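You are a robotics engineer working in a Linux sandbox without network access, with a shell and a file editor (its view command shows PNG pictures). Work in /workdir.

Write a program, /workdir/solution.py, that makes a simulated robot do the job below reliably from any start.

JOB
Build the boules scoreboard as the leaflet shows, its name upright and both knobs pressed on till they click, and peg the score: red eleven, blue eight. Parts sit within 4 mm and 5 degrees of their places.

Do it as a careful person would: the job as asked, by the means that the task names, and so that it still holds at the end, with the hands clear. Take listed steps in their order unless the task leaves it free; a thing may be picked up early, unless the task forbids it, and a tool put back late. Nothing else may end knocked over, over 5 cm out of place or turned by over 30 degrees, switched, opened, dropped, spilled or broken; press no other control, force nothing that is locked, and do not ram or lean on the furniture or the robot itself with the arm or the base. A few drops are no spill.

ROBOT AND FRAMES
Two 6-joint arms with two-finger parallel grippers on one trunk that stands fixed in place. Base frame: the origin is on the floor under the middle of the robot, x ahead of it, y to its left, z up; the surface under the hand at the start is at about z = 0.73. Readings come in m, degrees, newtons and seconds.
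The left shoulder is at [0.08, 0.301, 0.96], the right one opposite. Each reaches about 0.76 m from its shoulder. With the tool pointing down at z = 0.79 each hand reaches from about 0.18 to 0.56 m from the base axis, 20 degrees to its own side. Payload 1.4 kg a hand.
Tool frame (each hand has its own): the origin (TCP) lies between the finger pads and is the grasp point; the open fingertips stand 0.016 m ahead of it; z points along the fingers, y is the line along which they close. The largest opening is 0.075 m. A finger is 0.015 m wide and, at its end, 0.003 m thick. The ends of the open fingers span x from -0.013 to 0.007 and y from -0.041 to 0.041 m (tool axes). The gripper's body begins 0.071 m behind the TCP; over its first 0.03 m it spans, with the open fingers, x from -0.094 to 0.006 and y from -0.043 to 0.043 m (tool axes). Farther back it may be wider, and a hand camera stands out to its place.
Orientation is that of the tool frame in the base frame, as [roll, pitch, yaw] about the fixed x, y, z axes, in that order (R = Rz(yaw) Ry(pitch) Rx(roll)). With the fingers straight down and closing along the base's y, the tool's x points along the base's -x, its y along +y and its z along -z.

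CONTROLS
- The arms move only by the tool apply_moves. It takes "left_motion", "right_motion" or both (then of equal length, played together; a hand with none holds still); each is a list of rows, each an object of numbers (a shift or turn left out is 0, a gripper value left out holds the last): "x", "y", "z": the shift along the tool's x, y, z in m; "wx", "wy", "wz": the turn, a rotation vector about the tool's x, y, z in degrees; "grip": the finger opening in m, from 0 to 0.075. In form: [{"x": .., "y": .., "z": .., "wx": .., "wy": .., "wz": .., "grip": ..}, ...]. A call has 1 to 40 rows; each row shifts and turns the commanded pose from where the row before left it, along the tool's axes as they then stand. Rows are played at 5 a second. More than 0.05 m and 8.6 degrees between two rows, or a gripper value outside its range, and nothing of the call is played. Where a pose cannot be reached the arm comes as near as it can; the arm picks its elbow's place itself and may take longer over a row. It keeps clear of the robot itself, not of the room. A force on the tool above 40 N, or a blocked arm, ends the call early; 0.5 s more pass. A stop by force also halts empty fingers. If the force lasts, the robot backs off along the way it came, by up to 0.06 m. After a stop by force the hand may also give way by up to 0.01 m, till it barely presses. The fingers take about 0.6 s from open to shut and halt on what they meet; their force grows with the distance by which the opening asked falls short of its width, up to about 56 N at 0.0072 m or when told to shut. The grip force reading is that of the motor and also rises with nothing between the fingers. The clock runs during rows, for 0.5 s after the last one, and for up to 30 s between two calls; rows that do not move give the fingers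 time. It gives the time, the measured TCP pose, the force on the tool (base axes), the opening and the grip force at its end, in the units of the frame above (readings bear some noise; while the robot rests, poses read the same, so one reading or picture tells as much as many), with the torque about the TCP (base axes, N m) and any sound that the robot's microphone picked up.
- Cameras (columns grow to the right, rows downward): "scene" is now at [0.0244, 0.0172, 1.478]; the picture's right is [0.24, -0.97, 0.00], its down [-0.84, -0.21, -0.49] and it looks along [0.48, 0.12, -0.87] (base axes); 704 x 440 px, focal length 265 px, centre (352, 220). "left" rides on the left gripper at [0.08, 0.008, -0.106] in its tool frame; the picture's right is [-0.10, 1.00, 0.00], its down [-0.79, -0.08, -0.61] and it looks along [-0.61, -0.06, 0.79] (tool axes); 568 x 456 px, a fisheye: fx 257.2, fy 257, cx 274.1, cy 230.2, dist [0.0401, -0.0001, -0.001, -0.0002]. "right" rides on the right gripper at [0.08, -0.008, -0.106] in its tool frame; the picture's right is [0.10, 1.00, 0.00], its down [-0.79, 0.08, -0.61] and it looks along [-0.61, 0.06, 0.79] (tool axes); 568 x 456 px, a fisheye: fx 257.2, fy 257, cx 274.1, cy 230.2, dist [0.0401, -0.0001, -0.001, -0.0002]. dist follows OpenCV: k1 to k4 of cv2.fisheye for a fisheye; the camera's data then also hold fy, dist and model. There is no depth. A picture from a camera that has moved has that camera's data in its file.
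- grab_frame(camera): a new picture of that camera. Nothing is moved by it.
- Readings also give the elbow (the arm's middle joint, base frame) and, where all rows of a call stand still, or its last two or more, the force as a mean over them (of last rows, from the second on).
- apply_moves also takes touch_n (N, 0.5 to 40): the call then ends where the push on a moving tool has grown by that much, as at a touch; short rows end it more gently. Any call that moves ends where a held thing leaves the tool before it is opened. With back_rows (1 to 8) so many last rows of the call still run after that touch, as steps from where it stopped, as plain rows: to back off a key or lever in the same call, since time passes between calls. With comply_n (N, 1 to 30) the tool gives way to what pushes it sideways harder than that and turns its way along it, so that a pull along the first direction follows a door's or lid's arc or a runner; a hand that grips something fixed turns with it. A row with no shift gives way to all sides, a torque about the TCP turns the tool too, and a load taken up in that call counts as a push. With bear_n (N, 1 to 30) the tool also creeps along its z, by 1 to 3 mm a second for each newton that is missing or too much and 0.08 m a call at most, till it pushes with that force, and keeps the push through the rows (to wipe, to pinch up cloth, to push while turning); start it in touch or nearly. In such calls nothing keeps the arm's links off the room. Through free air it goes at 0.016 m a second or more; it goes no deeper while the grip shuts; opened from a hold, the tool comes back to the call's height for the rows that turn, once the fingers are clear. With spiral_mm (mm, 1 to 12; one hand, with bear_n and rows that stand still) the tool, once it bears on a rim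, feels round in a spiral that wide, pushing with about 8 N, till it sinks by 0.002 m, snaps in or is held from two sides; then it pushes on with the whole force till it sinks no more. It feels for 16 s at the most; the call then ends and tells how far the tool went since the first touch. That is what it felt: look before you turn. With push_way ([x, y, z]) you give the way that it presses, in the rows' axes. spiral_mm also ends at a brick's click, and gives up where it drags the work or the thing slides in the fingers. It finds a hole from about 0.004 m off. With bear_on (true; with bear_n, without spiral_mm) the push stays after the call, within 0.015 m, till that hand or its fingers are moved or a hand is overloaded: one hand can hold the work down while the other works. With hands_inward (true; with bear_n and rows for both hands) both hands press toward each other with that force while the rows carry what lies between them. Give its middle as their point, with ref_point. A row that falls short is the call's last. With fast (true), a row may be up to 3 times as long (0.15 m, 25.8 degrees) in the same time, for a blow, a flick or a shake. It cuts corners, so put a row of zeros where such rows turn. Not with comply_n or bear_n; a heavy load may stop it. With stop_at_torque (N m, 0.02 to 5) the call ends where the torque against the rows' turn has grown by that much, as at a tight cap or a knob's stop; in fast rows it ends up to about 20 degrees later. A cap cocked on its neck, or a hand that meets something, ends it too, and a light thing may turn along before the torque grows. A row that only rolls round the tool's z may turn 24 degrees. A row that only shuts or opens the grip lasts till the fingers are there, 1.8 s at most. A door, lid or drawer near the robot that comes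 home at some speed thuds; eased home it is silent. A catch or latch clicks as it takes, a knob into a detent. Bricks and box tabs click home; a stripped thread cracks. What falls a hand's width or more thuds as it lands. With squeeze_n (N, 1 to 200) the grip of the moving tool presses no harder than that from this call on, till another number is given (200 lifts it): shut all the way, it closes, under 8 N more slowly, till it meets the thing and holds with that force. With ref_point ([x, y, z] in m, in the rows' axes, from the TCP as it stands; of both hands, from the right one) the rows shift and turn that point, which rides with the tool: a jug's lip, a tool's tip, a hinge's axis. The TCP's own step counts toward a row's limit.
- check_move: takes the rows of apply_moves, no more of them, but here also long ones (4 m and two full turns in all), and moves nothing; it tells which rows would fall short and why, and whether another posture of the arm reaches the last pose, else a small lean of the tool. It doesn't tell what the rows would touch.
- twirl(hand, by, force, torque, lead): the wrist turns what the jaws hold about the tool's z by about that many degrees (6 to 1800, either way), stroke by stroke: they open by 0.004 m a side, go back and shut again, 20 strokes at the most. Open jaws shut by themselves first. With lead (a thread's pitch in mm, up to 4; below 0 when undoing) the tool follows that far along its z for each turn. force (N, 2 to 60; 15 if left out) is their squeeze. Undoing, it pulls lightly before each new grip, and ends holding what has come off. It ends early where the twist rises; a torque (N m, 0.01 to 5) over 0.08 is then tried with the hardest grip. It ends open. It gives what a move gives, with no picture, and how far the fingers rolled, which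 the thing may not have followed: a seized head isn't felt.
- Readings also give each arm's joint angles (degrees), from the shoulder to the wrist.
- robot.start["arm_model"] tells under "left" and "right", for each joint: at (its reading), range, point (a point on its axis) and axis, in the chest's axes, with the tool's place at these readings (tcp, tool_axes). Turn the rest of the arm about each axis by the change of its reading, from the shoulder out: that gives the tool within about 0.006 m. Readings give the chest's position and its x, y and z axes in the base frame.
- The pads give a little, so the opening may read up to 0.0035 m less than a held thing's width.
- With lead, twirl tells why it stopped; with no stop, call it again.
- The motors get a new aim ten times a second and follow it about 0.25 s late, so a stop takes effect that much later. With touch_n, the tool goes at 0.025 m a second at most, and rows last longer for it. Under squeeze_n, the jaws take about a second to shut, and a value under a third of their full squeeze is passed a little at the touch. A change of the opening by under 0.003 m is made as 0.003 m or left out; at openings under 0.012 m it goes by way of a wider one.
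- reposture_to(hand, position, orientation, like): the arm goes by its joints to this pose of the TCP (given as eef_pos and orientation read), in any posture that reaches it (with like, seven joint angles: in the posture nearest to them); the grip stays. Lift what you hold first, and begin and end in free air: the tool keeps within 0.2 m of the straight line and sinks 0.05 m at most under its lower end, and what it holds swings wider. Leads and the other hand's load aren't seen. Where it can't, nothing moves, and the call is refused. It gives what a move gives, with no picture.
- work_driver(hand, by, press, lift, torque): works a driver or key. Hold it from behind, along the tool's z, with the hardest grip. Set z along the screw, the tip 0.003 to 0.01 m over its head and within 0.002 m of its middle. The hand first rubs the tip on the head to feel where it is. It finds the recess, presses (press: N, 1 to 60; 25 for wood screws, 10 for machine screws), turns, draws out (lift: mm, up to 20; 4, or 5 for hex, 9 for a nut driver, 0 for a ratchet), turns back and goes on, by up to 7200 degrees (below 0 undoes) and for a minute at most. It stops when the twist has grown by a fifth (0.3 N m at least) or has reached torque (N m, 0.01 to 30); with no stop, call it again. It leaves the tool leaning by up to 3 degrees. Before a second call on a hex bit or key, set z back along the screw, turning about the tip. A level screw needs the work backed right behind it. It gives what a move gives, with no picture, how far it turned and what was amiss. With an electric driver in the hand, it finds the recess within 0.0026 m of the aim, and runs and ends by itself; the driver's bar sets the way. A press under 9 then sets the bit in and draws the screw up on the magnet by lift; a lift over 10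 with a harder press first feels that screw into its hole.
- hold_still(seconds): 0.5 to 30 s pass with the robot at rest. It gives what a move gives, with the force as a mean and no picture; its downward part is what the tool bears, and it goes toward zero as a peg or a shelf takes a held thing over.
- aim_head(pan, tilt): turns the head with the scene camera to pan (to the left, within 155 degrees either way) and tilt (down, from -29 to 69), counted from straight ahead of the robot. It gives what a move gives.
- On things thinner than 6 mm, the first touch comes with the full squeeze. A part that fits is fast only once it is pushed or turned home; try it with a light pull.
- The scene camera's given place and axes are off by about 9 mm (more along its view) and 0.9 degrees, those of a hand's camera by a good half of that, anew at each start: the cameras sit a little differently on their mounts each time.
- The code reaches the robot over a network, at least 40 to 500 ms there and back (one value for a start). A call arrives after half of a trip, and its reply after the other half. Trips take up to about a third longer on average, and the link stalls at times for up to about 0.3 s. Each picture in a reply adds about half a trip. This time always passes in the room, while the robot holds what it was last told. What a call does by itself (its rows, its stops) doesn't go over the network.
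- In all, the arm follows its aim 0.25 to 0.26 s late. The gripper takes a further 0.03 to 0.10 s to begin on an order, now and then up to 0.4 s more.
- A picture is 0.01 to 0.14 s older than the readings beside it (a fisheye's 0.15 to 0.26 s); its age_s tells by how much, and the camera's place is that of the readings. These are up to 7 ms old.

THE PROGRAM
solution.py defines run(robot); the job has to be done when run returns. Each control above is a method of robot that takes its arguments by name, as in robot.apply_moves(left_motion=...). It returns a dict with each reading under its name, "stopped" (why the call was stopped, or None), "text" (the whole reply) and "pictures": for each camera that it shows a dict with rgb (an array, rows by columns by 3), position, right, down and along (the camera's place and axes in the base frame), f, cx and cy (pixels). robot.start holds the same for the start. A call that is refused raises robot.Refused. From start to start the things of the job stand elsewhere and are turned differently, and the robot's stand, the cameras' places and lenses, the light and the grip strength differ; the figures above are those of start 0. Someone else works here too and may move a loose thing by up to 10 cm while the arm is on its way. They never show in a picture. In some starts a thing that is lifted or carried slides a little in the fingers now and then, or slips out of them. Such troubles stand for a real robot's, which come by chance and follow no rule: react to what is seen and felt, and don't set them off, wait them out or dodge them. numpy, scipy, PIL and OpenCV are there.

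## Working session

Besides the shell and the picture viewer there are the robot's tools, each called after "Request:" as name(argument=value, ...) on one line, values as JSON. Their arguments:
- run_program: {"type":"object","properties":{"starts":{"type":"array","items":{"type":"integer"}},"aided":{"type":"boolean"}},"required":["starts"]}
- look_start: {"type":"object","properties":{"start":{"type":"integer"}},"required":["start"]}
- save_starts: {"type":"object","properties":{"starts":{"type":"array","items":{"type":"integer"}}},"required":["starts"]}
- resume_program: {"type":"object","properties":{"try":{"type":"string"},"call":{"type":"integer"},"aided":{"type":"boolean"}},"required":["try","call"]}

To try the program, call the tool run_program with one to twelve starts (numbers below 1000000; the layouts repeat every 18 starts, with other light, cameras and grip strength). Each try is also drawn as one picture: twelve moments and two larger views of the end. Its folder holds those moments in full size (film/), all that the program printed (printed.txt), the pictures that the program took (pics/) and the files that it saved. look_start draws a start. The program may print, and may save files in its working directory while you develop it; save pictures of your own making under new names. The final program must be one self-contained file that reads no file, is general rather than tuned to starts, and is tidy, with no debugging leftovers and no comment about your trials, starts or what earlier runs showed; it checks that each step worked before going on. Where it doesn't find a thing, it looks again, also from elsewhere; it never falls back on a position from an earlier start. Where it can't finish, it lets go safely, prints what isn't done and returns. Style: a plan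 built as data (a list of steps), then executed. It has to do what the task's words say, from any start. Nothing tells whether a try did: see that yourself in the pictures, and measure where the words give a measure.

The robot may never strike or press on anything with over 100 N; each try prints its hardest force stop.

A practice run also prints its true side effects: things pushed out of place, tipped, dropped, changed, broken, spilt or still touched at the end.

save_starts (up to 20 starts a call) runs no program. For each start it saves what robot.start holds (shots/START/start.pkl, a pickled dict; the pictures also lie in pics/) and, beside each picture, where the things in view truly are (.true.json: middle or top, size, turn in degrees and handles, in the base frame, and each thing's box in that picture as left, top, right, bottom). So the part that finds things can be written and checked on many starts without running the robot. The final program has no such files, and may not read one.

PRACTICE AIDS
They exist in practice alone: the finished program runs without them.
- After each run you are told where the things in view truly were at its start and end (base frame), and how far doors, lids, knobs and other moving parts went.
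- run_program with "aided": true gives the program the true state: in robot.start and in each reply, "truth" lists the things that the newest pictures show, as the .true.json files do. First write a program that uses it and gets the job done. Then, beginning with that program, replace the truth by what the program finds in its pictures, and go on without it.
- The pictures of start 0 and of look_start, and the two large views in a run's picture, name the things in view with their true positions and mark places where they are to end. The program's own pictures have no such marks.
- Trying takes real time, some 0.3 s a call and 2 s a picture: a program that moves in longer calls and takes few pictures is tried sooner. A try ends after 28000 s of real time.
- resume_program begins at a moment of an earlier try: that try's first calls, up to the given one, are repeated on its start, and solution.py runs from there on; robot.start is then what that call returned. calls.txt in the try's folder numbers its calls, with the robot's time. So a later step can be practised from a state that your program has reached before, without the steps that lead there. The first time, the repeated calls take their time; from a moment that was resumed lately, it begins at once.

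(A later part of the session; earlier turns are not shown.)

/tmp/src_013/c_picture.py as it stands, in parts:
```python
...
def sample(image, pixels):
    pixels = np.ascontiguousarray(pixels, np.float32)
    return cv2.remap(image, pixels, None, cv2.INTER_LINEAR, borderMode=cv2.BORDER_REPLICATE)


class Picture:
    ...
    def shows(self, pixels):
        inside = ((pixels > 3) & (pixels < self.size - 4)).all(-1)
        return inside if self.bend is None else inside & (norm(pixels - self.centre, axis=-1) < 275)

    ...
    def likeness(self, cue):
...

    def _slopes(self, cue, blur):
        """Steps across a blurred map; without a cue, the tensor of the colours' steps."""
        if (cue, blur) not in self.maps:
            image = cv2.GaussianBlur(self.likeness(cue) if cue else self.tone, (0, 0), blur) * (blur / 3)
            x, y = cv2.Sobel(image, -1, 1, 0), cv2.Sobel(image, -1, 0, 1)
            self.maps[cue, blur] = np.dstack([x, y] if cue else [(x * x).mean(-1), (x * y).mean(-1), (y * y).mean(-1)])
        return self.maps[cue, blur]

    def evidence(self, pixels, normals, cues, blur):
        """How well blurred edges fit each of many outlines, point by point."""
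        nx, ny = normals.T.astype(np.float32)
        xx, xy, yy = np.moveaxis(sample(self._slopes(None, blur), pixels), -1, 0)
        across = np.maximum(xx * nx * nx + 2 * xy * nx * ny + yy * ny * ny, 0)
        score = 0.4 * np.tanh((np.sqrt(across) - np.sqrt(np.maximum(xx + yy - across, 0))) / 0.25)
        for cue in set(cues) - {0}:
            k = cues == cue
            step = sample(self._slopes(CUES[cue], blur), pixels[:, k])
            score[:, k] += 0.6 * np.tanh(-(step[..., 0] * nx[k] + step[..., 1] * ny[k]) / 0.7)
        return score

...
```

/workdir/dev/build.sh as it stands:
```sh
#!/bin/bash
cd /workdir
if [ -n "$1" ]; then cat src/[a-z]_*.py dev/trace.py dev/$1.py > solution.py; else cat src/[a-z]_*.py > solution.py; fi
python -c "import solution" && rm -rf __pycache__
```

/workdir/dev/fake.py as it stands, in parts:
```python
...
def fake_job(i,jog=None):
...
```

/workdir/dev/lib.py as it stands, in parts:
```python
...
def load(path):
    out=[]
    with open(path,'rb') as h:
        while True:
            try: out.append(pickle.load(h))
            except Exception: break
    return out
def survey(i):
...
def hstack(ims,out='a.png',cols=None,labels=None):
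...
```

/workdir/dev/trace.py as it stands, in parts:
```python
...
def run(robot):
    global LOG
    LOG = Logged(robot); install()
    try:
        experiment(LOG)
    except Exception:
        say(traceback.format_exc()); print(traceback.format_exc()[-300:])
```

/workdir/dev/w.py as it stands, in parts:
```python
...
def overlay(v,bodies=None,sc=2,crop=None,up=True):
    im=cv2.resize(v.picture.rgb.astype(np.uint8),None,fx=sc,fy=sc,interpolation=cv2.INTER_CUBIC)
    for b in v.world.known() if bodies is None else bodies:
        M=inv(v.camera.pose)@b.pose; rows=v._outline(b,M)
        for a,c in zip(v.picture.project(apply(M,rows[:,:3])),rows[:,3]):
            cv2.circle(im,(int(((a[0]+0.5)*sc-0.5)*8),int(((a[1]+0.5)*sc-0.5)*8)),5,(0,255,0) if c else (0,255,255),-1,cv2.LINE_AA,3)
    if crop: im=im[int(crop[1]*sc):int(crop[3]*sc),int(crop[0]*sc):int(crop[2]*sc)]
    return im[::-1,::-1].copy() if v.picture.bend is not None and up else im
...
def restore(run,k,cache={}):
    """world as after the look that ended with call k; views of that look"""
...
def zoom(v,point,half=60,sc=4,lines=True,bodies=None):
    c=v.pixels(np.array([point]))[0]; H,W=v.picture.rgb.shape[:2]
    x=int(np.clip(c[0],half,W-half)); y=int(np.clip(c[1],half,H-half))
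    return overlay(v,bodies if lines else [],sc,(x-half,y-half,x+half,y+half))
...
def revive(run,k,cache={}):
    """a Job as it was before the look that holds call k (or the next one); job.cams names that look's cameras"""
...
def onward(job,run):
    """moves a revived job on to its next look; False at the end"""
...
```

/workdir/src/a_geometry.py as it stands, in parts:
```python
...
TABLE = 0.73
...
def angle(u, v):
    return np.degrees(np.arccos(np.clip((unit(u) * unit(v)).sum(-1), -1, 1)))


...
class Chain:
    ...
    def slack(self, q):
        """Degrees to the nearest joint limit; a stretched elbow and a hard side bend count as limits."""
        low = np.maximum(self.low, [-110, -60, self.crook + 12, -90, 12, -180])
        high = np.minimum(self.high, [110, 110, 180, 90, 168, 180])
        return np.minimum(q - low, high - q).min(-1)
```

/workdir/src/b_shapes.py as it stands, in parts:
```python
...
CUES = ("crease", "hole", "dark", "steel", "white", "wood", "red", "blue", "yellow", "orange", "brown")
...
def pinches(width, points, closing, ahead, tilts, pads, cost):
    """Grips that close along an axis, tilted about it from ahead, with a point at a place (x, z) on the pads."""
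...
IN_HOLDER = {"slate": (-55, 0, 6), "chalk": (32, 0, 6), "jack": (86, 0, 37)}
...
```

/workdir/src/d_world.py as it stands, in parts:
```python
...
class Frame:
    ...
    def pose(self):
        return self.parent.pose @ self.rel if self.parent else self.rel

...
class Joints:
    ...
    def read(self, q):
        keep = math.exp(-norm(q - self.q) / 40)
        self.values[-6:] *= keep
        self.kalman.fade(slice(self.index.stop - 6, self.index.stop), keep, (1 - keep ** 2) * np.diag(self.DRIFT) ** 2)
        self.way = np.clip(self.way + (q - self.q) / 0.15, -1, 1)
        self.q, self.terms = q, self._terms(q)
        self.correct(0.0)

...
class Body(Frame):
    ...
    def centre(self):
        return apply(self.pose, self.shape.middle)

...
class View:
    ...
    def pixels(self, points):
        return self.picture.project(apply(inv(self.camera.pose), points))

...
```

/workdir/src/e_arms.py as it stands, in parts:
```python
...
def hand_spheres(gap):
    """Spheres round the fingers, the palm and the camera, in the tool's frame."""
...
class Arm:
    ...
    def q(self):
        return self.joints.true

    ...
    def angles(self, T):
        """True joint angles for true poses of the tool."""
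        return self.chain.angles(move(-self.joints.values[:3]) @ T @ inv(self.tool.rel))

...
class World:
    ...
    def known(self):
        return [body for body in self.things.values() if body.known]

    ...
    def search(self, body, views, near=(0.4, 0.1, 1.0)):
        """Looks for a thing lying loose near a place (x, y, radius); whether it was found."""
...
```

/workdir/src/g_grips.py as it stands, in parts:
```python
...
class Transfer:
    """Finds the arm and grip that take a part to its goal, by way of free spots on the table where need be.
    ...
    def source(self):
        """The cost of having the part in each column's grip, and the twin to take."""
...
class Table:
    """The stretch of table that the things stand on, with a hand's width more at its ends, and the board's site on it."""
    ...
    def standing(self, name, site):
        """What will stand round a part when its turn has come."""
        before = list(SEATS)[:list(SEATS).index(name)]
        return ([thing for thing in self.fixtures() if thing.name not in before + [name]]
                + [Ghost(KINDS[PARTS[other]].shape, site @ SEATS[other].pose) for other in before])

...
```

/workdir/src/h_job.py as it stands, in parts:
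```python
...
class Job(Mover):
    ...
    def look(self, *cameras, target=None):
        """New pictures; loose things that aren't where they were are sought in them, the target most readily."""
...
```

```bash
cd /workdir; sleep 200; cut -c1-330 /tmp/fake1.txt | uniq -c | tail -9; pgrep -f fake.py | wc -l
```

```text
      1 6: (0.40 -0.03) -140 52s  n=16 nba:r ffo:l rpo:l bpo:l ssl:r nba:r fkn:r 29N skn:r 27N cch:r jja:r fpe:r fpe:r spe:r spe:r | robot 921s pics 113 cpu 98s
      1 7: (0.40 0.12) -80 39s  n=15 nba:l ffo:l rpo:l bpo:l bpo:l ssl:r nba:l fkn:l 31N skn:r 29N cch:r jja:r fpe:l spe:r | robot 853s pics 108 cpu 81s
      1 8: (0.44 0.20) -90 51s  n=15 ffo:l rpo:l bpo:l ssl:r nba:l fkn:l 22N skn:l 34N cch:l jja:l fpe:l fpe:l spe:r spe:l | robot 901s pics 108 cpu 113s
      1 9: (0.38 0.00) -91 55s  n=14 rpo:l bpo:l ssl:r nba:l fkn:r 29N skn:l 30N cch:r jja:r fpe:r fpe:l spe:l spe:r | robot 865s pics 103 cpu 101s
      1 10: (0.44 0.07) -90 46s  n=15 ffo:l rpo:l bpo:l ssl:l nba:l fkn:l 34N skn:r 28N cch:r jja:r fpe:l fpe:l spe:r spe:r | robot 869s pics 108 cpu 86s
      1 12: (0.43 0.21) -70 59s  n=14 rpo:l bpo:l ssl:l nba:l fkn:l 34N skn:l 32N cch:r jja:r fpe:r fpe:l spe:r spe:r | robot 782s pics 103 cpu 102s
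      1 13: (0.48 0.12) -60 47s  n=15 nba:l ffo:l rpo:l bpo:l bpo:l ssl:l nba:l fkn:l 32N skn:l 27N cch:r jja:r fpe:l spe:r | robot 805s pics 108 cpu 79s
      1 15: (0.46 0.17) -60 62s  n=16 bpo:l ffo:l rpo:l bpo:l ssl:l nba:l fkn:l 35N skn:l 28N cch:r jja:r fpe:r fpe:r spe:l spe:r | robot 860s pics 113 cpu 110s
      1 16: (0.48 0.02) -130 56s  n=15 ffo:l rpo:l bpo:l bpo:l ssl:r nba:r fkn:l 27N skn:r 31N cch:r jja:r fpe:l spe:r spe:l | robot 823s pics 108 cpu 99s
3
```

```bash
cd /workdir/dev && tail -1 /tmp/fake1.txt | cut -c1-300; cat > u3.py <<'E'
from fake import *
i=11
job=fake_job(i); w=job.world
job.table=Table(w,job.random); job.table.site=S=pickle.load(open('/tmp/site%d.pkl'%i,'rb'))
b=w.things['first knob']
for label,things in (('none',[]),('holder',[w.things['holder']]),('h+c+j',[w.things[n] for n in ('holder','chalk','jack')]),('leaflet',[w.things['leaflet']]),('standing',job.table.standing('first knob',S))):
    t=Transfer(w.arms,b,things); c=t.source()[0]; print(label,c.round(1))
E
python u3.py
```

```text
16: (0.48 0.02) -130 56s  n=15 ffo:l rpo:l bpo:l bpo:l ssl:r nba:r fkn:l 27N skn:r 31N cch:r jja:r fpe:l spe:r spe:l | robot 823s pics 108 cpu 99s
none [inf inf inf inf inf inf inf inf inf inf inf inf inf inf inf inf inf inf inf inf inf inf inf inf inf inf inf inf inf inf inf inf inf inf inf inf inf inf inf inf inf inf inf inf inf inf inf inf inf
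 inf inf inf inf inf inf inf inf inf inf inf inf inf inf inf inf inf inf inf inf inf inf inf inf inf inf inf inf inf inf inf inf inf inf inf inf inf inf inf]
holder [inf inf inf inf inf inf inf inf inf inf inf inf inf inf inf inf inf inf inf inf inf inf inf inf inf inf inf inf inf inf inf inf inf inf inf inf inf inf inf inf inf inf inf inf inf inf inf inf inf
 inf inf inf inf inf inf inf inf inf inf inf inf inf inf inf inf inf inf inf inf inf inf inf inf inf inf inf inf inf inf inf inf inf inf inf inf inf inf inf]
h+c+j [inf inf inf inf inf inf inf inf inf inf inf inf inf inf inf inf inf inf inf inf inf inf inf inf inf inf inf inf inf inf inf inf inf inf inf inf inf inf inf inf inf inf inf inf inf inf inf inf inf
 inf inf inf inf inf inf inf inf inf inf inf inf inf inf inf inf inf inf inf inf inf inf inf inf inf inf inf inf inf inf inf inf inf inf inf inf inf inf inf]
leaflet [inf inf inf inf inf inf inf inf inf inf inf inf inf inf inf inf inf inf inf inf inf inf inf inf inf inf inf inf inf inf inf inf inf inf inf inf inf inf inf inf inf inf inf inf inf inf inf inf inf
 inf inf inf inf inf inf inf inf inf inf inf inf inf inf inf inf inf inf inf inf inf inf inf inf inf inf inf inf inf inf inf inf inf inf inf inf inf inf inf]
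standing [inf inf inf inf inf inf inf inf inf inf inf inf inf inf inf inf inf inf inf inf inf inf inf inf inf inf inf inf inf inf inf inf inf inf inf inf inf inf inf inf inf inf inf inf inf inf inf inf inf
 inf inf inf inf inf inf inf inf inf inf inf inf inf inf inf inf inf inf inf inf inf inf inf inf inf inf inf inf inf inf inf inf inf inf inf inf inf inf inf]
```

```bash
cd /workdir/dev && cat > u3.py <<'E'
from fake import *
i=11
job=fake_job(i); w=job.world
b=w.things['first knob']; print(b.pose[:3,3])
for arm in w.arms:
    print(arm.hand,arm.chain.low,arm.chain.high,arm.chain.crook,arm.chain.upper,arm.chain.fore,arm.chain.neck,arm.chain.tool,arm.chain.base)
    for g in b.kind.grips[::4]:
        T=b.pose@b.kind.twins@g.pose; q=arm.angles(T); s=arm.chain.slack(q); k=s.argmax()
        sp=hand_spheres(0.046); low=((T[k,2,:3]@sp[:,:3].T-sp[:,3]).min()+T[k,2,3]-TABLE)*1e3
        print('  tilt %.0f'%angle(g.pose[:3,2],-Z),'slack %.1f'%s[k],q[k].round(),'low %.0f'%low, 'x',T[k,:3,0].round(2))
E
python u3.py
```

```text
[0.691 0.012 0.73 ]
left [-148.  -88.    2.  -88.    2. -118.] [173. 118. 175.  88. 178. 118.] 13.758800426523408 0.2640037326376903 0.2522523736260969 0.07400089372300422 [ 0.0441 -0.      0.1663] [0.0599 0.2999 0.96  ]
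  tilt 0 slack -623.8 [  24.   87. -598.   79.   90.  174.] low 7 x [ 0.87 -0.5   0.  ]
  tilt 10 slack -509.3 [  24.   88. -484.   68.   89.  174.] low 7 x [ 0.85 -0.49  0.17]
  tilt 20 slack -409.1 [  24.   90. -383.   57.   88.  174.] low 7 x [ 0.81 -0.47  0.34]
  tilt 30 slack -326.4 [  23.   93. -301.   44.   87.  174.] low 7 x [ 0.75 -0.43  0.5 ]
  tilt 40 slack -37.8 [  30.   85.   35.   24.  109. -156.] low 7 x [0.77 0.   0.64]
  tilt 50 slack -29.6 [ 15.  91.  29.  19.  57. 148.] low -5 x [ 0.32 -0.56  0.77]
  tilt 60 slack -31.0 [  35.   96.   27.    8.  132. -149.] low -25 x [0.48 0.13 0.87]
  tilt 70 slack -39.4 [  36.  100.   29.  -10.  137. -157.] low -44 x [0.33 0.09 0.94]
  tilt 80 slack -51.9 [ 14. 107.  27. -30.  45. 170.] low -62 x [ 0.09 -0.15  0.98]
  tilt 90 slack -62.0 [ 18. 113.  27. -50.  63. 180.] low -78 x [0. 0. 1.]
  tilt 100 slack -365.1 [  23.  124. -339.  -58.   83. -179.] low -94 x [-0.15  0.09  0.98]
right [-148.  -88.    2.  -88.    2. -118.] [173. 118. 175.  88. 178. 118.] 13.762528442483202 0.2639578862887113 0.252242779876848 0.0739150496281255 [ 0.044  -0.      0.1664] [ 0.0599 -0.3001  0.96  ]
  tilt 0 slack -653.8 [  26.   87. -628.   79.   90.  176.] low 7 x [0.87 0.5  0.  ]
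  tilt 10 slack -537.0 [  26.   88. -511.   68.   89.  176.] low 7 x [0.85 0.49 0.17]
  tilt 20 slack -434.7 [  26.   90. -409.   56.   89.  176.] low 7 x [0.81 0.47 0.34]
  tilt 30 slack -350.1 [  26.   92. -324.   44.   88.  176.] low 7 x [0.75 0.43 0.5 ]
  tilt 40 slack -43.8 [ 22.  87.  32.  23.  75. 162.] low 7 x [0.54 0.54 0.64]
  tilt 50 slack -39.1 [  33.   87.   40.    8.  115. -157.] low -5 x [0.64 0.   0.77]
  tilt 60 slack -37.0 [ 17.  94.  34.   1.  54. 155.] low -25 x [0.25 0.43 0.87]
  tilt 70 slack -44.1 [ 17.  99.  34. -16.  50. 162.] low -44 x [0.17 0.3  0.94]
  tilt 80 slack -55.2 [  34.  104.   36.  -37.  124. -173.] low -62 x [0.17 0.   0.98]
  tilt 90 slack -62.0 [  30.  114.   26.  -50.  105. -180.] low -78 x [0. 0. 1.]
  tilt 100 slack -385.3 [  25.  123. -360.  -57.   85. -179.] low -94 x [-0.15 -0.09  0.98]
```

```bash
cd /workdir/dev && sed -i 's/b.kind.grips\[::4\]/b.kind.grips[13:28:2]/' u3.py && python u3.py | cut -c1-120
```

```text
[0.691 0.012 0.73 ]
left [-148.  -88.    2.  -88.    2. -118.] [173. 118. 175.  88. 178. 118.] 13.758800426523408 0.2640037326376903 0.25225
  tilt 30 slack -510.8 [  24.   88. -485.   48.   87.   -5.] low 5 x [-0.75  0.43 -0.5 ]
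  tilt 30 slack -508.2 [  24.   88. -482.   49.   87.   -5.] low 9 x [-0.75  0.43 -0.5 ]
  tilt 40 slack -410.3 [  24.   90. -385.   37.   86.   -5.] low 5 x [-0.66  0.38 -0.64]
  tilt 40 slack -405.9 [  24.   89. -380.   37.   86.   -5.] low 9 x [-0.66  0.38 -0.64]
  tilt 50 slack -327.1 [  24.   92. -301.   24.   85.   -4.] low 5 x [-0.56  0.32 -0.77]
  tilt 50 slack -2.0 [24. 87. 24. 19. 85. -4.] low 9 x [-0.56  0.32 -0.77]
  tilt 60 slack 25.5 [23. 78. 51. -9. 84. -3.] low -18 x [-0.43  0.25 -0.87]
  tilt 60 slack 27.6 [ 23.  76.  53. -10.  84.  -3.] low -15 x [-0.43  0.25 -0.87]
right [-148.  -88.    2.  -88.    2. -118.] [173. 118. 175.  88. 178. 118.] 13.762528442483202 0.2639578862887113 0.2522
  tilt 30 slack -538.4 [  26.   88. -513.   48.   88.   -3.] low 5 x [-0.75 -0.43 -0.5 ]
  tilt 30 slack -535.8 [  26.   88. -510.   49.   88.   -3.] low 9 x [-0.75 -0.43 -0.5 ]
  tilt 40 slack -435.9 [  26.   90. -410.   37.   87.   -3.] low 5 x [-0.66 -0.38 -0.64]
  tilt 40 slack -431.4 [  26.   89. -406.   37.   87.   -3.] low 9 x [-0.66 -0.38 -0.64]
  tilt 50 slack -351.0 [  26.   92. -325.   24.   87.   -3.] low 5 x [-0.56 -0.32 -0.77]
  tilt 50 slack -344.9 [  26.   92. -319.   24.   87.   -3.] low 9 x [-0.56 -0.32 -0.77]
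  tilt 60 slack 17.7 [26. 82. 44. -5. 86. -2.] low -18 x [-0.43 -0.25 -0.87]
  tilt 60 slack 20.4 [26. 80. 46. -6. 86. -2.] low -15 x [-0.43 -0.25 -0.87]
```

```bash
cd /workdir && diff <(cat /tmp/src_013/[ab]_*.py) <(cat src/[ab]_*.py) | head -60; grep -n "slack" /tmp/src_013/g_grips.py; cd dev; cat > u3.py <<'E'
from fake import *
i=11
job=fake_job(i); w=job.world
b=w.things['first knob']; print(b.pose[:3,3])
arm=w.arms[0]
for pad in ((0,6),(0,8),(0,10),(2,9),(-3,9)):
  for z in (19,21):
    out=[]
    for t in (50,52,54,56,58):
        g=pinches(30, [(0, 0, z)], X, -Z, [t], [pad], lambda p,t:0)[1]
        T=b.pose@b.kind.twins@g.pose; q=arm.angles(T); s=arm.chain.slack(q); k=s.argmax()
        sp=hand_spheres(0.046); low=((T[k,2,:3]@sp[:,:3].T-sp[:,3]).min()+T[k,2,3]-TABLE)*1e3
        out.append('%d: s%.0f low %.0f'%(t,s[k],low))
    print(pad,z,out)
E
python u3.py
```

```text
9a10
> from collections import Counter
30a32,35
> class NoGrip(Trouble):
>     """No grip takes a part where it has to go."""
> 
> 
418a424
>     contrast: float = 1.0    # how well its edges show
440c446
<         "slate": Kind(slate, "dark", resting(slate, LYING), HALVES,
---
>         "slate": Kind(slate, "dark", resting(slate, LYING, UPRIGHT), HALVES,
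447c453
<                               lambda p, t: (p[2] - 44) / 20), 12),
---
>                               lambda p, t: (p[2] - 44) / 20), 35, contrast=0.8),
449,450c455,457
<                      pinches(30, [(0, 0, 19)], X, -Z, np.arange(0, 101, 10), [(-1, 2), (0, 6)], lambda p, t: t / 60), 200, 0.6),
<         "peg": Kind(peg, "yellow", resting(peg, LYING), ROUND,
---
>                      pinches(30, [(0, 0, 19)], X, -Z, np.arange(0, 101, 10), [(-1, 2), (0, 6)], lambda p, t: t / 60),
>                      200, 0.6, contrast=0.72),
>         "peg": Kind(peg, "yellow", resting(peg, LYING, UPRIGHT), ROUND,
452c459
<                     + pinches(33.5, [(0, 0, -0.75)], Z, Y, span(40, 10), [(1, 8)], lambda p, t: 2), 40),
---
>                     + pinches(33.5, [(0, 0, -0.75)], Z, Y, span(40, 10), [(1, 8)], lambda p, t: 2), 40, contrast=0.87),
102:                slack = arm.chain.slack(q)
103:                here = np.where(slack > 4 - 1000 * ease, 2 * ramp(slack, 22, 4) + np.abs(q[:, 4] - 90) / 60 + np.abs(q[:, 5]) / 200, np.inf)
[0.691 0.012 0.73 ]
(0, 6) 19 ['50: s-2 low 9', '52: s9 low 6', '54: s15 low 1', '56: s20 low -5', '58: s24 low -10']
(0, 6) 21 ['50: s-2 low 11', '52: s9 low 8', '54: s15 low 3', '56: s20 low -3', '58: s24 low -8']
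(0, 8) 19 ['50: s1 low 10', '52: s10 low 7', '54: s17 low 2', '56: s21 low -3', '58: s25 low -9']
(0, 8) 21 ['50: s2 low 12', '52: s11 low 9', '54: s17 low 4', '56: s22 low -1', '58: s26 low -7']
(0, 10) 19 ['50: s4 low 11', '52: s12 low 8', '54: s18 low 3', '56: s23 low -2', '58: s27 low -8']
(0, 10) 21 ['50: s4 low 13', '52: s12 low 10', '54: s18 low 5', '56: s23 low -0', '58: s27 low -6']
(2, 9) 19 ['50: s1 low 12', '52: s10 low 9', '54: s16 low 4', '56: s21 low -1', '58: s25 low -6']
(2, 9) 21 ['50: s1 low 14', '52: s10 low 11', '54: s16 low 6', '56: s21 low 1', '58: s26 low -4']
(-3, 9) 19 ['50: s6 low 8', '52: s13 low 5', '54: s19 low 0', '56: s23 low -5', '58: s27 low -11']
(-3, 9) 21 ['50: s6 low 10', '52: s13 low 7', '54: s19 low 2', '56: s23 low -3', '58: s27 low -9']
```

```bash
cd /workdir && python - <<'E'
p='src/b_shapes.py'; s=open(p).read()
s=s.replace("pinches(30, [(0, 0, 19)], X, -Z, np.arange(0, 101, 10), [(-1, 2), (0, 6)], lambda p, t: t / 60),","pinches(30, [(0, 0, 19)], X, -Z, np.r_[0:41:10, 46, 52, 60:101:10], [(-1, 2), (0, 7)], lambda p, t: t / 60),")
open(p,'w').write(s)
E
tail -1 /tmp/fake1.txt | cut -c1-300; cd dev; SITE=1 python -u fake.py 11 17 2>&1 | uniq -c | cut -c1-300; cd ..; dev/build.sh x1
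```

```text
17: (0.42 -0.00) -120 59s  n=15 nba:r ffo:l rpo:l bpo:l ssl:r nba:r fkn:r 26N skn:r 35N cch:l jja:r fpe:r spe:r spe:l | robot 852s pics 108 cpu 101s
      1 11: (0.42 -0.03) -90 44s  n=16 spe:r nba:l fpe:l ffo:l rpo:l bpo:l ssl:r nba:l fkn:l 24N skn:r 28N cch:r jja:r fpe:l spe:r | robot 873s pics 113 cpu 91s
      1 17: (0.42 -0.00) -120 57s  n=15 nba:r ffo:l rpo:l bpo:l ssl:r nba:r fkn:r 26N skn:r 35N cch:l jja:r fpe:r spe:r spe:l | robot 852s pics 108 cpu 100s
```

Request:
run_program(starts=[18,19,21,22,23,25,26,28,29,31,33,35], aided=true)

```text
start 18: the simulator could not run this start; take another

start 19: the simulator could not run this start; take another

start 21: the simulator could not run this start; take another

start 22: the simulator could not run this start; take another

start 23: the simulator could not run this start; take another

start 25: the simulator could not run this start; take another

start 26: the simulator could not run this start; take another

start 28: the simulator could not run this start; take another

start 29: the simulator could not run this start; take another

start 31: the simulator could not run this start; take another

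start 33: the program did not end by itself; ended at 64 s after 21 calls; force stops 0; side effects: none; picture: runs/015_start33/film.png
truly, at the start (base frame, m): scoreboard foot middle [0.453, 0.135, 0.745], turned -95.0 degrees; red score post middle [0.439, 0.42, 0.739], turned -64.0 degrees; score peg middle [0.354, -0.128, 0.737], turned -80.0 degrees; blue score post middle [0.391, 0.292, 0.739], turned -90.0 degrees; score peg middle [0.255, -0.092, 0.737], turned -61.0 degrees; slate middle [0.493, -0.148, 0.816], turned -99.0 degrees; chalk stick middle [0.479, -0.234, 0.766], turned -99.0 degrees; jack ball middle [0.471, -0.287, 0.767], turned -99.0 degrees; name bar middle [0.29, 0.079, 0.742], turned 134.0 degrees; ball knob middle [0.474, -0.01, 0.747], turned 4.0 degrees; ball knob middle [0.405, -0.086, 0.747], turned 15.0 degrees; slate holder middle [0.485, -0.202, 0.743], turned -99.0 degrees
truly, at the end (base frame, m): scoreboard foot middle [0.453, 0.135, 0.745], turned -95.0 degrees; red score post middle [0.439, 0.42, 0.739], turned -64.0 degrees; score peg middle [0.354, -0.128, 0.737], turned -80.0 degrees; blue score post middle [0.391, 0.292, 0.739], turned -90.0 degrees; score peg middle [0.255, -0.092, 0.737], turned -61.0 degrees; slate middle [0.493, -0.148, 0.816], turned -99.0 degrees; chalk stick middle [0.479, -0.234, 0.766], turned -99.0 degrees; jack ball middle [0.471, -0.287, 0.767], turned -99.0 degrees; name bar middle [0.29, 0.079, 0.742], turned 134.0 degrees; ball knob middle [0.474, -0.01, 0.747], turned 4.0 degrees; ball knob middle [0.405, -0.086, 0.747], turned 15.0 degrees; slate holder middle [0.485, -0.202, 0.743], turned -99.0 degrees

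start 35: the simulator could not run this start; take another
```

```bash
cd /workdir; ls runs | grep ^015; for d in runs/015_*; do echo $d; ls $d | tr '\n' ' '; tail -3 $d/printed.txt 2>/dev/null; tail -4 $d/trace.txt 2>/dev/null | cut -c1-200; done; free -m; df -h /workdir | tail -1; pgrep -af python | head
```

```text
015_start18
015_start19
015_start21
015_start22
015_start23
015_start25
015_start26
015_start28
015_start29
015_start31
015_start33
015_start35
runs/015_start18
log.pkl pics printed.txt solution.py trace.txt    6   16   37   search second knob True [434.85  49.02]
   6   16   39   search first peg True [304.75 -73.31]
   6   16   40   search second peg True [274.72  96.09]
  11   33  574   look left,right foot 89/72 rpos 85 bpos 82/46 hold 82 slat 78 leaf 74/85 chal 72 fkno 103 skno 105 fpeg 68
runs/015_start19
log.pkl pics printed.txt solution.py trace.txt    6   21   34   search first peg True [322.7 -91.3]
   6   21   35   search second peg True [394.45 -21.89]
  11   37   57   look left,right foot 77/74 rpos 84/63 bpos 90/70 hold 91 nbar 93 slat 77 leaf 90/79 jack 76 chal 81 fkno 101 skno 88 fpeg 74 speg 88
  16   48   71   look left,right foot 77/81 rpos 85/67 bpos 83/71 hold 91/89 nbar 82/93 slat 87/80 leaf 83/57 jack 61/81 chal 68/79 fkno 111/102 skno 89/98 fpeg 65/86 speg 65/69
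runs/015_start21
log.pkl pics printed.txt solution.py trace.txt    6   13   31   search second knob True [ 498.95 -210.69]
   6   13   33   search first peg True [355.66 -98.33]
   6   13   35   search second peg True [497.72 -93.44]
  11   28  571   look left,right foot 82 rpos 82/58 bpos 80/61 hold 89 nbar 87 slat 80 leaf 95/73 jack 66 fkno 103 skno 102 fpeg 74 speg 77
runs/015_start22
log.pkl pics printed.txt solution.py trace.txt    6   20   38   search first peg True [332.59 -48.55]
   6   20   39   search second peg True [ 218.2  -136.22]
  11   36  573    search second knob False 
  11   36  573   look left,right foot 67 rpos 76/48 bpos 61/49 hold 76 nbar 74 slat 88 jack 73 chal 82 fkno 84 skno 7/6 fpeg 58
runs/015_start23
log.pkl pics printed.txt solution.py trace.txt   11   29   49   look left,right foot 79/74 hold 92/83 nbar 80 slat 85/71 leaf 84/75 jack 58/53 chal 66/37 fkno 115 skno 0 fpeg 53 speg 62
  11   29   53   search red post True [109.82 651.03]
  11   29   59   search blue post True [189.02 547.08]
  16   42  196   look left,right foot 73/71 bpos 45 hold 43/85 nbar 59/88 slat 91/86 leaf 83/80 jack 60/49 chal 72/29 fkno 94/111 fpeg 62/53 speg 62/57
runs/015_start25
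log.pkl pics printed.txt solution.py trace.txt    6   19   26   search first peg True [445.08 -25.62]
   6   19   27   search second peg True [436.4  -70.31]
  11   35   50   look left,right foot 71/81 rpos 78/49 bpos 65/45 hold 86 nbar 75 leaf 88/78 jack 78 chal 73 fkno 36 skno 34/50 fpeg 40 speg 47
  16   46   68   look left,right foot 77/66 rpos 75/45 bpos 76/47 hold 74/47 nbar 43/65 slat 47 leaf 79/50 jack 44/73 chal 90 fkno 31/39 skno 38 fpeg 45/30 speg 52/38
runs/015_start26
log.pkl pics printed.txt solution.py trace.txt   16   50   68   search second peg False 
  21   65   82   look left,right rpos 81 hold 85 slat 84 jack 70 chal 104 fkno 82
  21   65   82   search second peg False 
  26   79  221   look left,right foot 76 hold 78/92 nbar 70 slat 67/79 leaf 81/62! jack 41/74 chal 27/94 fkno 97/83 fpeg 60
runs/015_start28
log.pkl pics printed.txt solution.py trace.txt    6   17   21   search second peg True [ 348.82 -101.1 ]
  11   32   36   look left,right foot 80/80 rpos 80/56 bpos 84/64 hold 87 slat 77 jack 82 chal 56 fkno 91 skno 95 fpeg 68 speg 77
  11   32   40   search leaflet True [642.33 116.81]
  16   43   54   look left,right foot 76/70 rpos 86/61 bpos 84/68 hold 83/86 nbar 60/65 slat 78/75 leaf 81/58 jack 55/72 chal 79/71 fkno 115/97 skno 94/86 fpeg 61/84 speg 54/78
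runs/015_start29
log.pkl pics printed.txt solution.py trace.txt    6   16   34   search first knob True [378.82 212.61]
   6   16   35   search second knob True [689.37  11.27]
   6   16   37   search first peg True [ 378.09 -119.45]
   6   16   38   search second peg True [345.64  66.99]
runs/015_start31
log.pkl pics printed.txt solution.py trace.txt    6   18   32   search first peg True [370.8  -48.77]
   6   18   33   search second peg True [424.84 -18.03]
  11   33   54   look left,right foot 80/83 rpos 84/63 bpos 82/65 hold 90 nbar 91 slat 74 leaf 82/81 jack 80 chal 56 fkno 84 skno 108 fpeg 76 speg 68
  16   43   69   look left,right foot 69/82 rpos 82/62 bpos 80/64 hold 85/88 nbar 86/91 slat 86/87 leaf 79/62 jack 64/73 chal 52/42 fkno 94/100 skno 89/104 fpeg 63/75 speg 57/69
runs/015_start33
calls.txt film film.png log.pkl pics printed.txt solution.py trace.txt   16   48   77    search second knob True [649.35 336.86]
  16   48   77   look left,right foot 77/82 rpos 79/61 bpos 80/67 hold 77/90 nbar 40/91 slat 79/73 jack 55/78 chal 30/84 fkno 95/93 skno 40/4 fpeg 62/76 speg 46
  16   48   82   search leaflet False 
  21   64   97   look left,right hold 88 slat 74 jack 73 chal 92
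runs/015_start35
log.pkl pics printed.txt solution.py trace.txt    6   14   29   search first peg True [ 246.12 -208.34]
   6   14   29   search second peg True [ 319.7  -140.75]
  11   30   51   look left,right foot 80 rpos 83/58 bpos 74/66 hold 91 nbar 96 slat 79 leaf 89/75 jack 72 chal 87 speg 76
  16   42   65   look left,right foot 80/80 rpos 87/64 bpos 80/68 hold 85/92 nbar 80/93 slat 75/83 leaf 83/62 jack 55/75 chal 42/77 fkno 84/91 skno 98 fpeg 61 speg 65/81
               total        used        free      shared  buff/cache   available
Mem:            3984         364        3657          13         174        3620
Swap:              0           0           0
/dev/vda        252G  2.9G   79G   4% /
```

```bash
cd /workdir && cat > dev/u5.py <<'E'
import resource
from w import *
t0=time.process_time()
job=revive('015_start19',6); w=job.world
V=job.look(*job.cams)
for n,b in w.things.items():
    if not b.known and n not in IN_HOLDER: w.search(b,V)
print('search %.1fs'%(time.process_time()-t0)); t0=time.process_time()
for k in range(2):
    onward(job,'015_start19'); V=job.look(*job.cams)
    print(' '.join('%s %s'%(b.name[:5],'/'.join('%.0f'%(100*f.quality) for f in b.fits)) for b in w.known()))
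print([ (b.centre[:2]*1e3).round(1).tolist() for b in w.known()][:5])
print('looks %.1fs'%(time.process_time()-t0),'peak %.0f MB'%(resource.getrusage(resource.RUSAGE_SELF).ru_maxrss/1024))
E
(cd dev; python u5.py); python - <<'E'
p='src/c_picture.py'; s=open(p).read()
a=s.index('    def _slopes('); b=s.index('    def evidence(')
s=s[:a]+'''    def _slopes(self, cue, blur, pixels):
        """Steps across a blurred map at some pixels; without a cue, the tensor of the colours' steps."""
        low = np.clip([pixels[..., k].min() - 4 * blur - 2 for k in (0, 1)], 0, self.size - 8).astype(int)
        high = np.clip([pixels[..., k].max() + 4 * blur + 3 for k in (0, 1)], low + 8, self.size).astype(int)
        window = (self.likeness(cue) if cue else self.tone)[low[1]:high[1], low[0]:high[0]]
        image = cv2.GaussianBlur(window, (0, 0), blur) * (blur / 3)
        x, y = cv2.Sobel(image, -1, 1, 0), cv2.Sobel(image, -1, 0, 1)
        steps = [x, y] if cue else [cv2.transform(product, np.full((1, 3), 1 / 3)) for product in (x * x, x * y, y * y)]
        return np.moveaxis(sample(cv2.merge(steps), pixels - low), -1, 0)

'''+s[b:]
s=s.replace("xx, xy, yy = np.moveaxis(sample(self._slopes(None, blur), pixels), -1, 0)","xx, xy, yy = self._slopes(None, blur, pixels)")
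s=s.replace('''            step = sample(self._slopes(CUES[cue], blur), pixels[:, k])
            score[:, k] += 0.6 * np.tanh(-(step[..., 0] * nx[k] + step[..., 1] * ny[k]) / 0.7)''','''            x, y = self._slopes(CUES[cue], blur, pixels[:, k])
            score[:, k] += 0.6 * np.tanh(-(x * nx[k] + y * ny[k]) / 0.7)''')
open(p,'w').write(s)
E
cd dev; python u5.py; python - <<'E'
import cProfile,pstats
cProfile.run(open('u5.py').read(),'/tmp/prof')
pstats.Stats('/tmp/prof').sort_stats('tottime').print_stats(12)
E
```

```text
search 5.3s
foot 81/76 red p 85/62 blue  91/70 holde 86 name  93 slate 78 leafl 90/75 jack  chalk 82 first 101 secon 89 first 68 secon 85
foot 77/81 red p 86/66 blue  83/71 holde 91/87 name  83/92 slate 88/80 leafl 85/57 jack 59/82 chalk 68/79 first 107/101 secon 89/98 first 67/80 secon 71/67
[[491.6, 204.6], [481.8, 465.8], [416.9, 365.5], [509.1, -44.4], [316.1, 125.9]]
looks 3.4s peak 409 MB
search 5.8s
foot 81/76 red p 85/62 blue  91/70 holde 86 name  93 slate 77 leafl 90/75 jack  chalk 82 first 101 secon 89 first 66 secon 86
foot 77/81 red p 86/66 blue  83/71 holde 91/87 name  82/92 slate 88/81 leafl 85/57 jack 59/82 chalk 68/79 first 107/101 secon 89/98 first 67/81 secon 72/69
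[[491.9, 204.5], [481.7, 465.7], [417.0, 365.3], [509.6, -44.4], [316.4, 125.6]]
looks 3.1s peak 175 MB
search 6.9s
foot 81/76 red p 85/62 blue  91/70 holde 86 name  93 slate 77 leafl 90/75 jack  chalk 82 first 101 secon 89 first 66 secon 86
foot 77/81 red p 86/66 blue  83/71 holde 91/87 name  82/92 slate 88/81 leafl 85/57 jack 59/82 chalk 68/79 first 107/101 secon 89/98 first 67/81 secon 72/69
[[491.9, 204.5], [481.7, 465.7], [417.0, 365.3], [509.6, -44.4], [316.4, 125.6]]
looks 4.1s peak 180 MB
Tue Dec 29 18:22:04 2026    /tmp/prof

         5229702 function calls (5204725 primitive calls) in 12.449 seconds

   Ordered by: internal time
   List reduced from 2518 to 12 due to restriction <12>

   ncalls  tottime  percall  cumtime  percall filename:lineno(function)
   134311    1.441    0.000    1.441    0.000 {method 'reduce' of 'numpy.ufunc' objects}
      152    1.079    0.007    1.079    0.007 {filter2D}
    17165    0.904    0.000    1.886    0.000 /workdir/src/b_shapes.py:110(hides)
      832    0.718    0.001    2.863    0.003 /workdir/src/c_picture.py:73(evidence)
     5899    0.695    0.000    0.695    0.000 {remap}
     2400    0.476    0.000    2.143    0.001 /workdir/src/c_picture.py:63(_slopes)
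     2408    0.315    0.000    0.315    0.000 {GaussianBlur}
       80    0.280    0.004    0.280    0.004 {method 'argmax' of 'numpy.ndarray' objects}
    39271    0.238    0.000    0.312    0.000 /workdir/src/a_geometry.py:91(apply)
```

```bash
cd /workdir && for s in 22 23 25 26 33; do echo == $s; L=1 W=170 dev/tr 015_start$s 0 30 | sed -E 's/search //; s/ True//' | awk '/look/{print ""; print; next}{ $1=""; printf "%s;",$0}'; echo; done; cd dev; python - <<'E'
from lib import *
for i in (4,5,7,8,15):
    print(i,[(t['name'][:9],t['centre'][:2]) for t in survey(i)[2] if t['name'] in('ball knob','score peg','scoreboard leaflet')])
E
```

```text
== 22
 survey;
6 look scene 
 foot [413.02 114.53]; red post [467.72 407.71]; blue post [420.95 281.55]; holder [484.4 -146.11]; name bar [228.78 -7.58]; leaflet False; first knob [348.95 -249.78]; second knob [715.23 235.21]; first peg [332.59 -48.55]; second peg [218.2 -136.22]; second knob False;
11 look left,right foot 67 rpos 76/48 bpos 61/49 hold 76 nbar 74 slat 88 jack 73 chal 82 fkno 84 skno 7/6 fpeg 58

== 23
 survey;
6 look scene 
 foot [411.82 459.18]; red post False; blue post False; holder [597.6 268.86]; name bar [344.89 293.16]; leaflet [469.54 582.54]; first knob [454.96 225.35]; second knob [62.45 783.71]; first peg [418.48 88.47]; second peg [408.43 160.55]; second knob False;
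11 look left,right foot 79/74 hold 92/83 nbar 80 slat 85/71 leaf 84/75 jack 58/53 chal 66/37 fkno 115 skno 0 fpeg 53 speg 62
 red post [109.82 651.03]; blue post [189.02 547.08];
16 look left,right foot 73/71 bpos 45 hold 43/85 nbar 59/88 slat 91/86 leaf 83/80 jack 60/49 chal 72/29 fkno 94/111 fpeg 62/53 speg 62/57

== 25
 survey;
6 look scene 
 foot [536.78 168.01]; red post [442.33 415.83]; blue post [524.51 335.09]; holder [659.93 -139.4]; name bar [370.59 116.26]; leaflet [715.07 166.45]; first knob [433.19 -196.52]; second knob [542.7 750]; first peg [445.08 -25.62]; second peg [436.4 -70.31];
11 look left,right foot 71/81 rpos 78/49 bpos 65/45 hold 86 nbar 75 leaf 88/78 jack 78 chal 73 fkno 36 skno 34/50 fpeg 40 speg 47

16 look left,right foot 77/66 rpos 75/45 bpos 76/47 hold 74/47 nbar 43/65 slat 47 leaf 79/50 jack 44/73 chal 90 fkno 31/39 skno 38 fpeg 45/30 speg 52/38

== 26
 survey;
6 look scene 
 foot [443.99 179.06]; red post [377.83 486.03]; blue post [391.58 393.56]; holder [525.23 -97.18]; name bar [270.54 127.05]; leaflet [573.15 159.53]; first knob [374.13 -204.85]; second knob [211.7 186.66]; first peg [324.73 25.16]; second peg False;
11 look left,right foot 73/76 rpos 74/52 bpos 79/52 hold 89 slat 87 leaf 72/78 jack 71 chal 105 fkno 79 fpeg 55
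 second peg False;
16 look left,right foot 79/66 rpos 74/58 bpos 70/59 hold 80/88 nbar 78/69 slat 79/65 leaf 70/67 jack 53/72 chal 38/75 fkno 105/94 skno 102/105 fpeg 60/65
 second peg False;
21 look left,right rpos 81 hold 85 slat 84 jack 70 chal 104 fkno 82
 second peg False;
26 look left,right foot 76 hold 78/92 nbar 70 slat 67/79 leaf 81/62! jack 41/74 chal 27/94 fkno 97/83 fpeg 60

== 33
 survey;
6 look scene 
 foot [459.05 133.31]; red post [442.13 416.08]; blue post [391.27 291.4]; holder [484.22 -207.19]; name bar [294.05 78.91]; leaflet False; first knob [406.52 -89.53]; second knob [735.59 435.46]; first peg [344.12 -132.81]; second peg [246.66 -98.52]; second knob False;
11 look left,right foot 72/74 rpos 74/60 bpos 56/61 hold 83 nbar 91 slat 88 jack 75 chal 104 fkno 107 skno 1/1 fpeg 62 speg 80
 leaflet False; second knob [649.35 336.86];
16 look left,right foot 77/82 rpos 79/61 bpos 80/67 hold 77/90 nbar 40/91 slat 79/73 jack 55/78 chal 30/84 fkno 95/93 skno 40/4 fpeg 62/76 speg 46
 leaflet False;
21 look left,right hold 88 slat 74 jack 73 chal 92

4 [('score peg', [0.354, -0.039]), ('score peg', [0.242, -0.122]), ('ball knob', [0.365, -0.235]), ('ball knob', [0.206, -0.192]), ('scoreboar', [0.671, 0.075])]
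5 [('score peg', [0.41, 0.17]), ('score peg', [0.418, 0.098]), ('ball knob', [0.456, 0.226]), ('ball knob', [0.656, 0.482]), ('scoreboar', [0.458, 0.701])]
7 [('score peg', [0.448, -0.032]), ('score peg', [0.439, -0.075]), ('ball knob', [0.432, -0.209]), ('ball knob', [0.481, -0.201]), ('scoreboar', [0.798, 0.242])]
8 [('score peg', [0.333, 0.03]), ('score peg', [0.205, -0.065]), ('ball knob', [0.214, 0.191]), ('ball knob', [0.372, -0.199]), ('scoreboar', [0.645, 0.26])]
15 [('score peg', [0.354, -0.128]), ('score peg', [0.255, -0.092]), ('ball knob', [0.474, -0.01]), ('ball knob', [0.405, -0.086]), ('scoreboar', [0.698, 0.25])]
```

```bash
cd /workdir/dev && cat > u6.py <<'E'
from w import *
ims=[]
for a in sys.argv[1:]:
    run,k=a.split(':'); w,V=restore(run,int(k))
    for v in V: ims.append(cv2.resize(overlay(v,sc=1,bodies=[b for b in w.known() if b.kind.shape.blocks and ('knob' in b.name or 'peg' in b.name)]),None,fx=1,fy=1))
hstack(ims,cols=3)
E
python u6.py 015_start25:6 015_start25:16 015_start33:6 015_start33:16
```

```text
(no output)
```

View /workdir/pics/a.png

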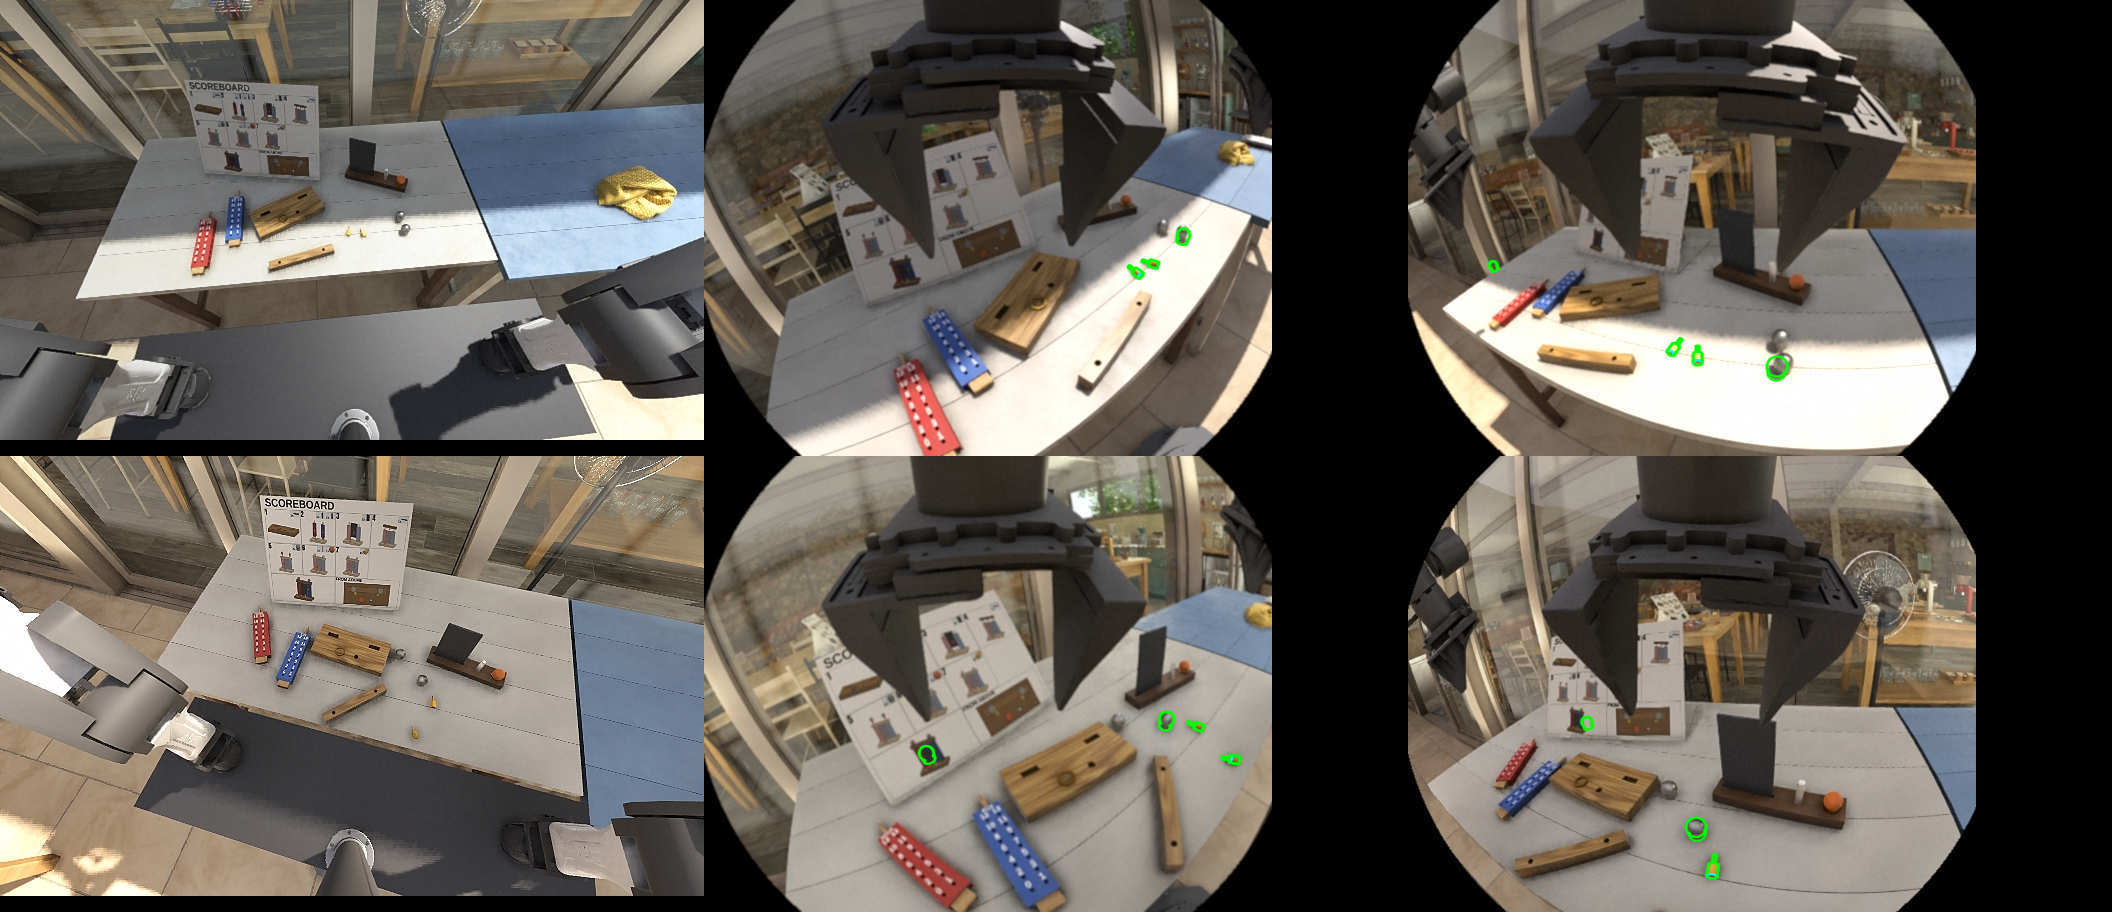

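```bash
cd /workdir/dev && python - <<'E'
from w import *
ims=[]
for k in (6,11,16):
    w,V=restore('015_start25',k)
    for v in V:
        c=(w.things['first knob'].centre+w.things['first peg'].centre)/2
        if v.picture.shows(v.pixels(c[None]))[0]:
            for lines in (False,True): ims.append(zoom(v,c,70,3,lines))
hstack(ims,cols=4)
print([(n,(b.centre*1e3).round()) for n,b in w.things.items()])
E
```

```text
[('foot', array([536., 165., 743.])), ('red post', array([443., 414., 739.])), ('blue post', array([525., 333., 739.])), ('holder', array([ 659., -142.,  741.])), ('name bar', array([369., 114., 742.])), ('slate', array([681., -90., 816.])), ('leaflet', array([714., 164., 774.])), ('jack', array([ 625., -221.,  767.])), ('chalk', array([ 646., -171.,  766.])), ('first knob', array([ 432., -197.,  749.])), ('second knob', array([546., 750., 749.])), ('first peg', array([444., -26., 737.])), ('second peg', array([436., -72., 737.]))]
```

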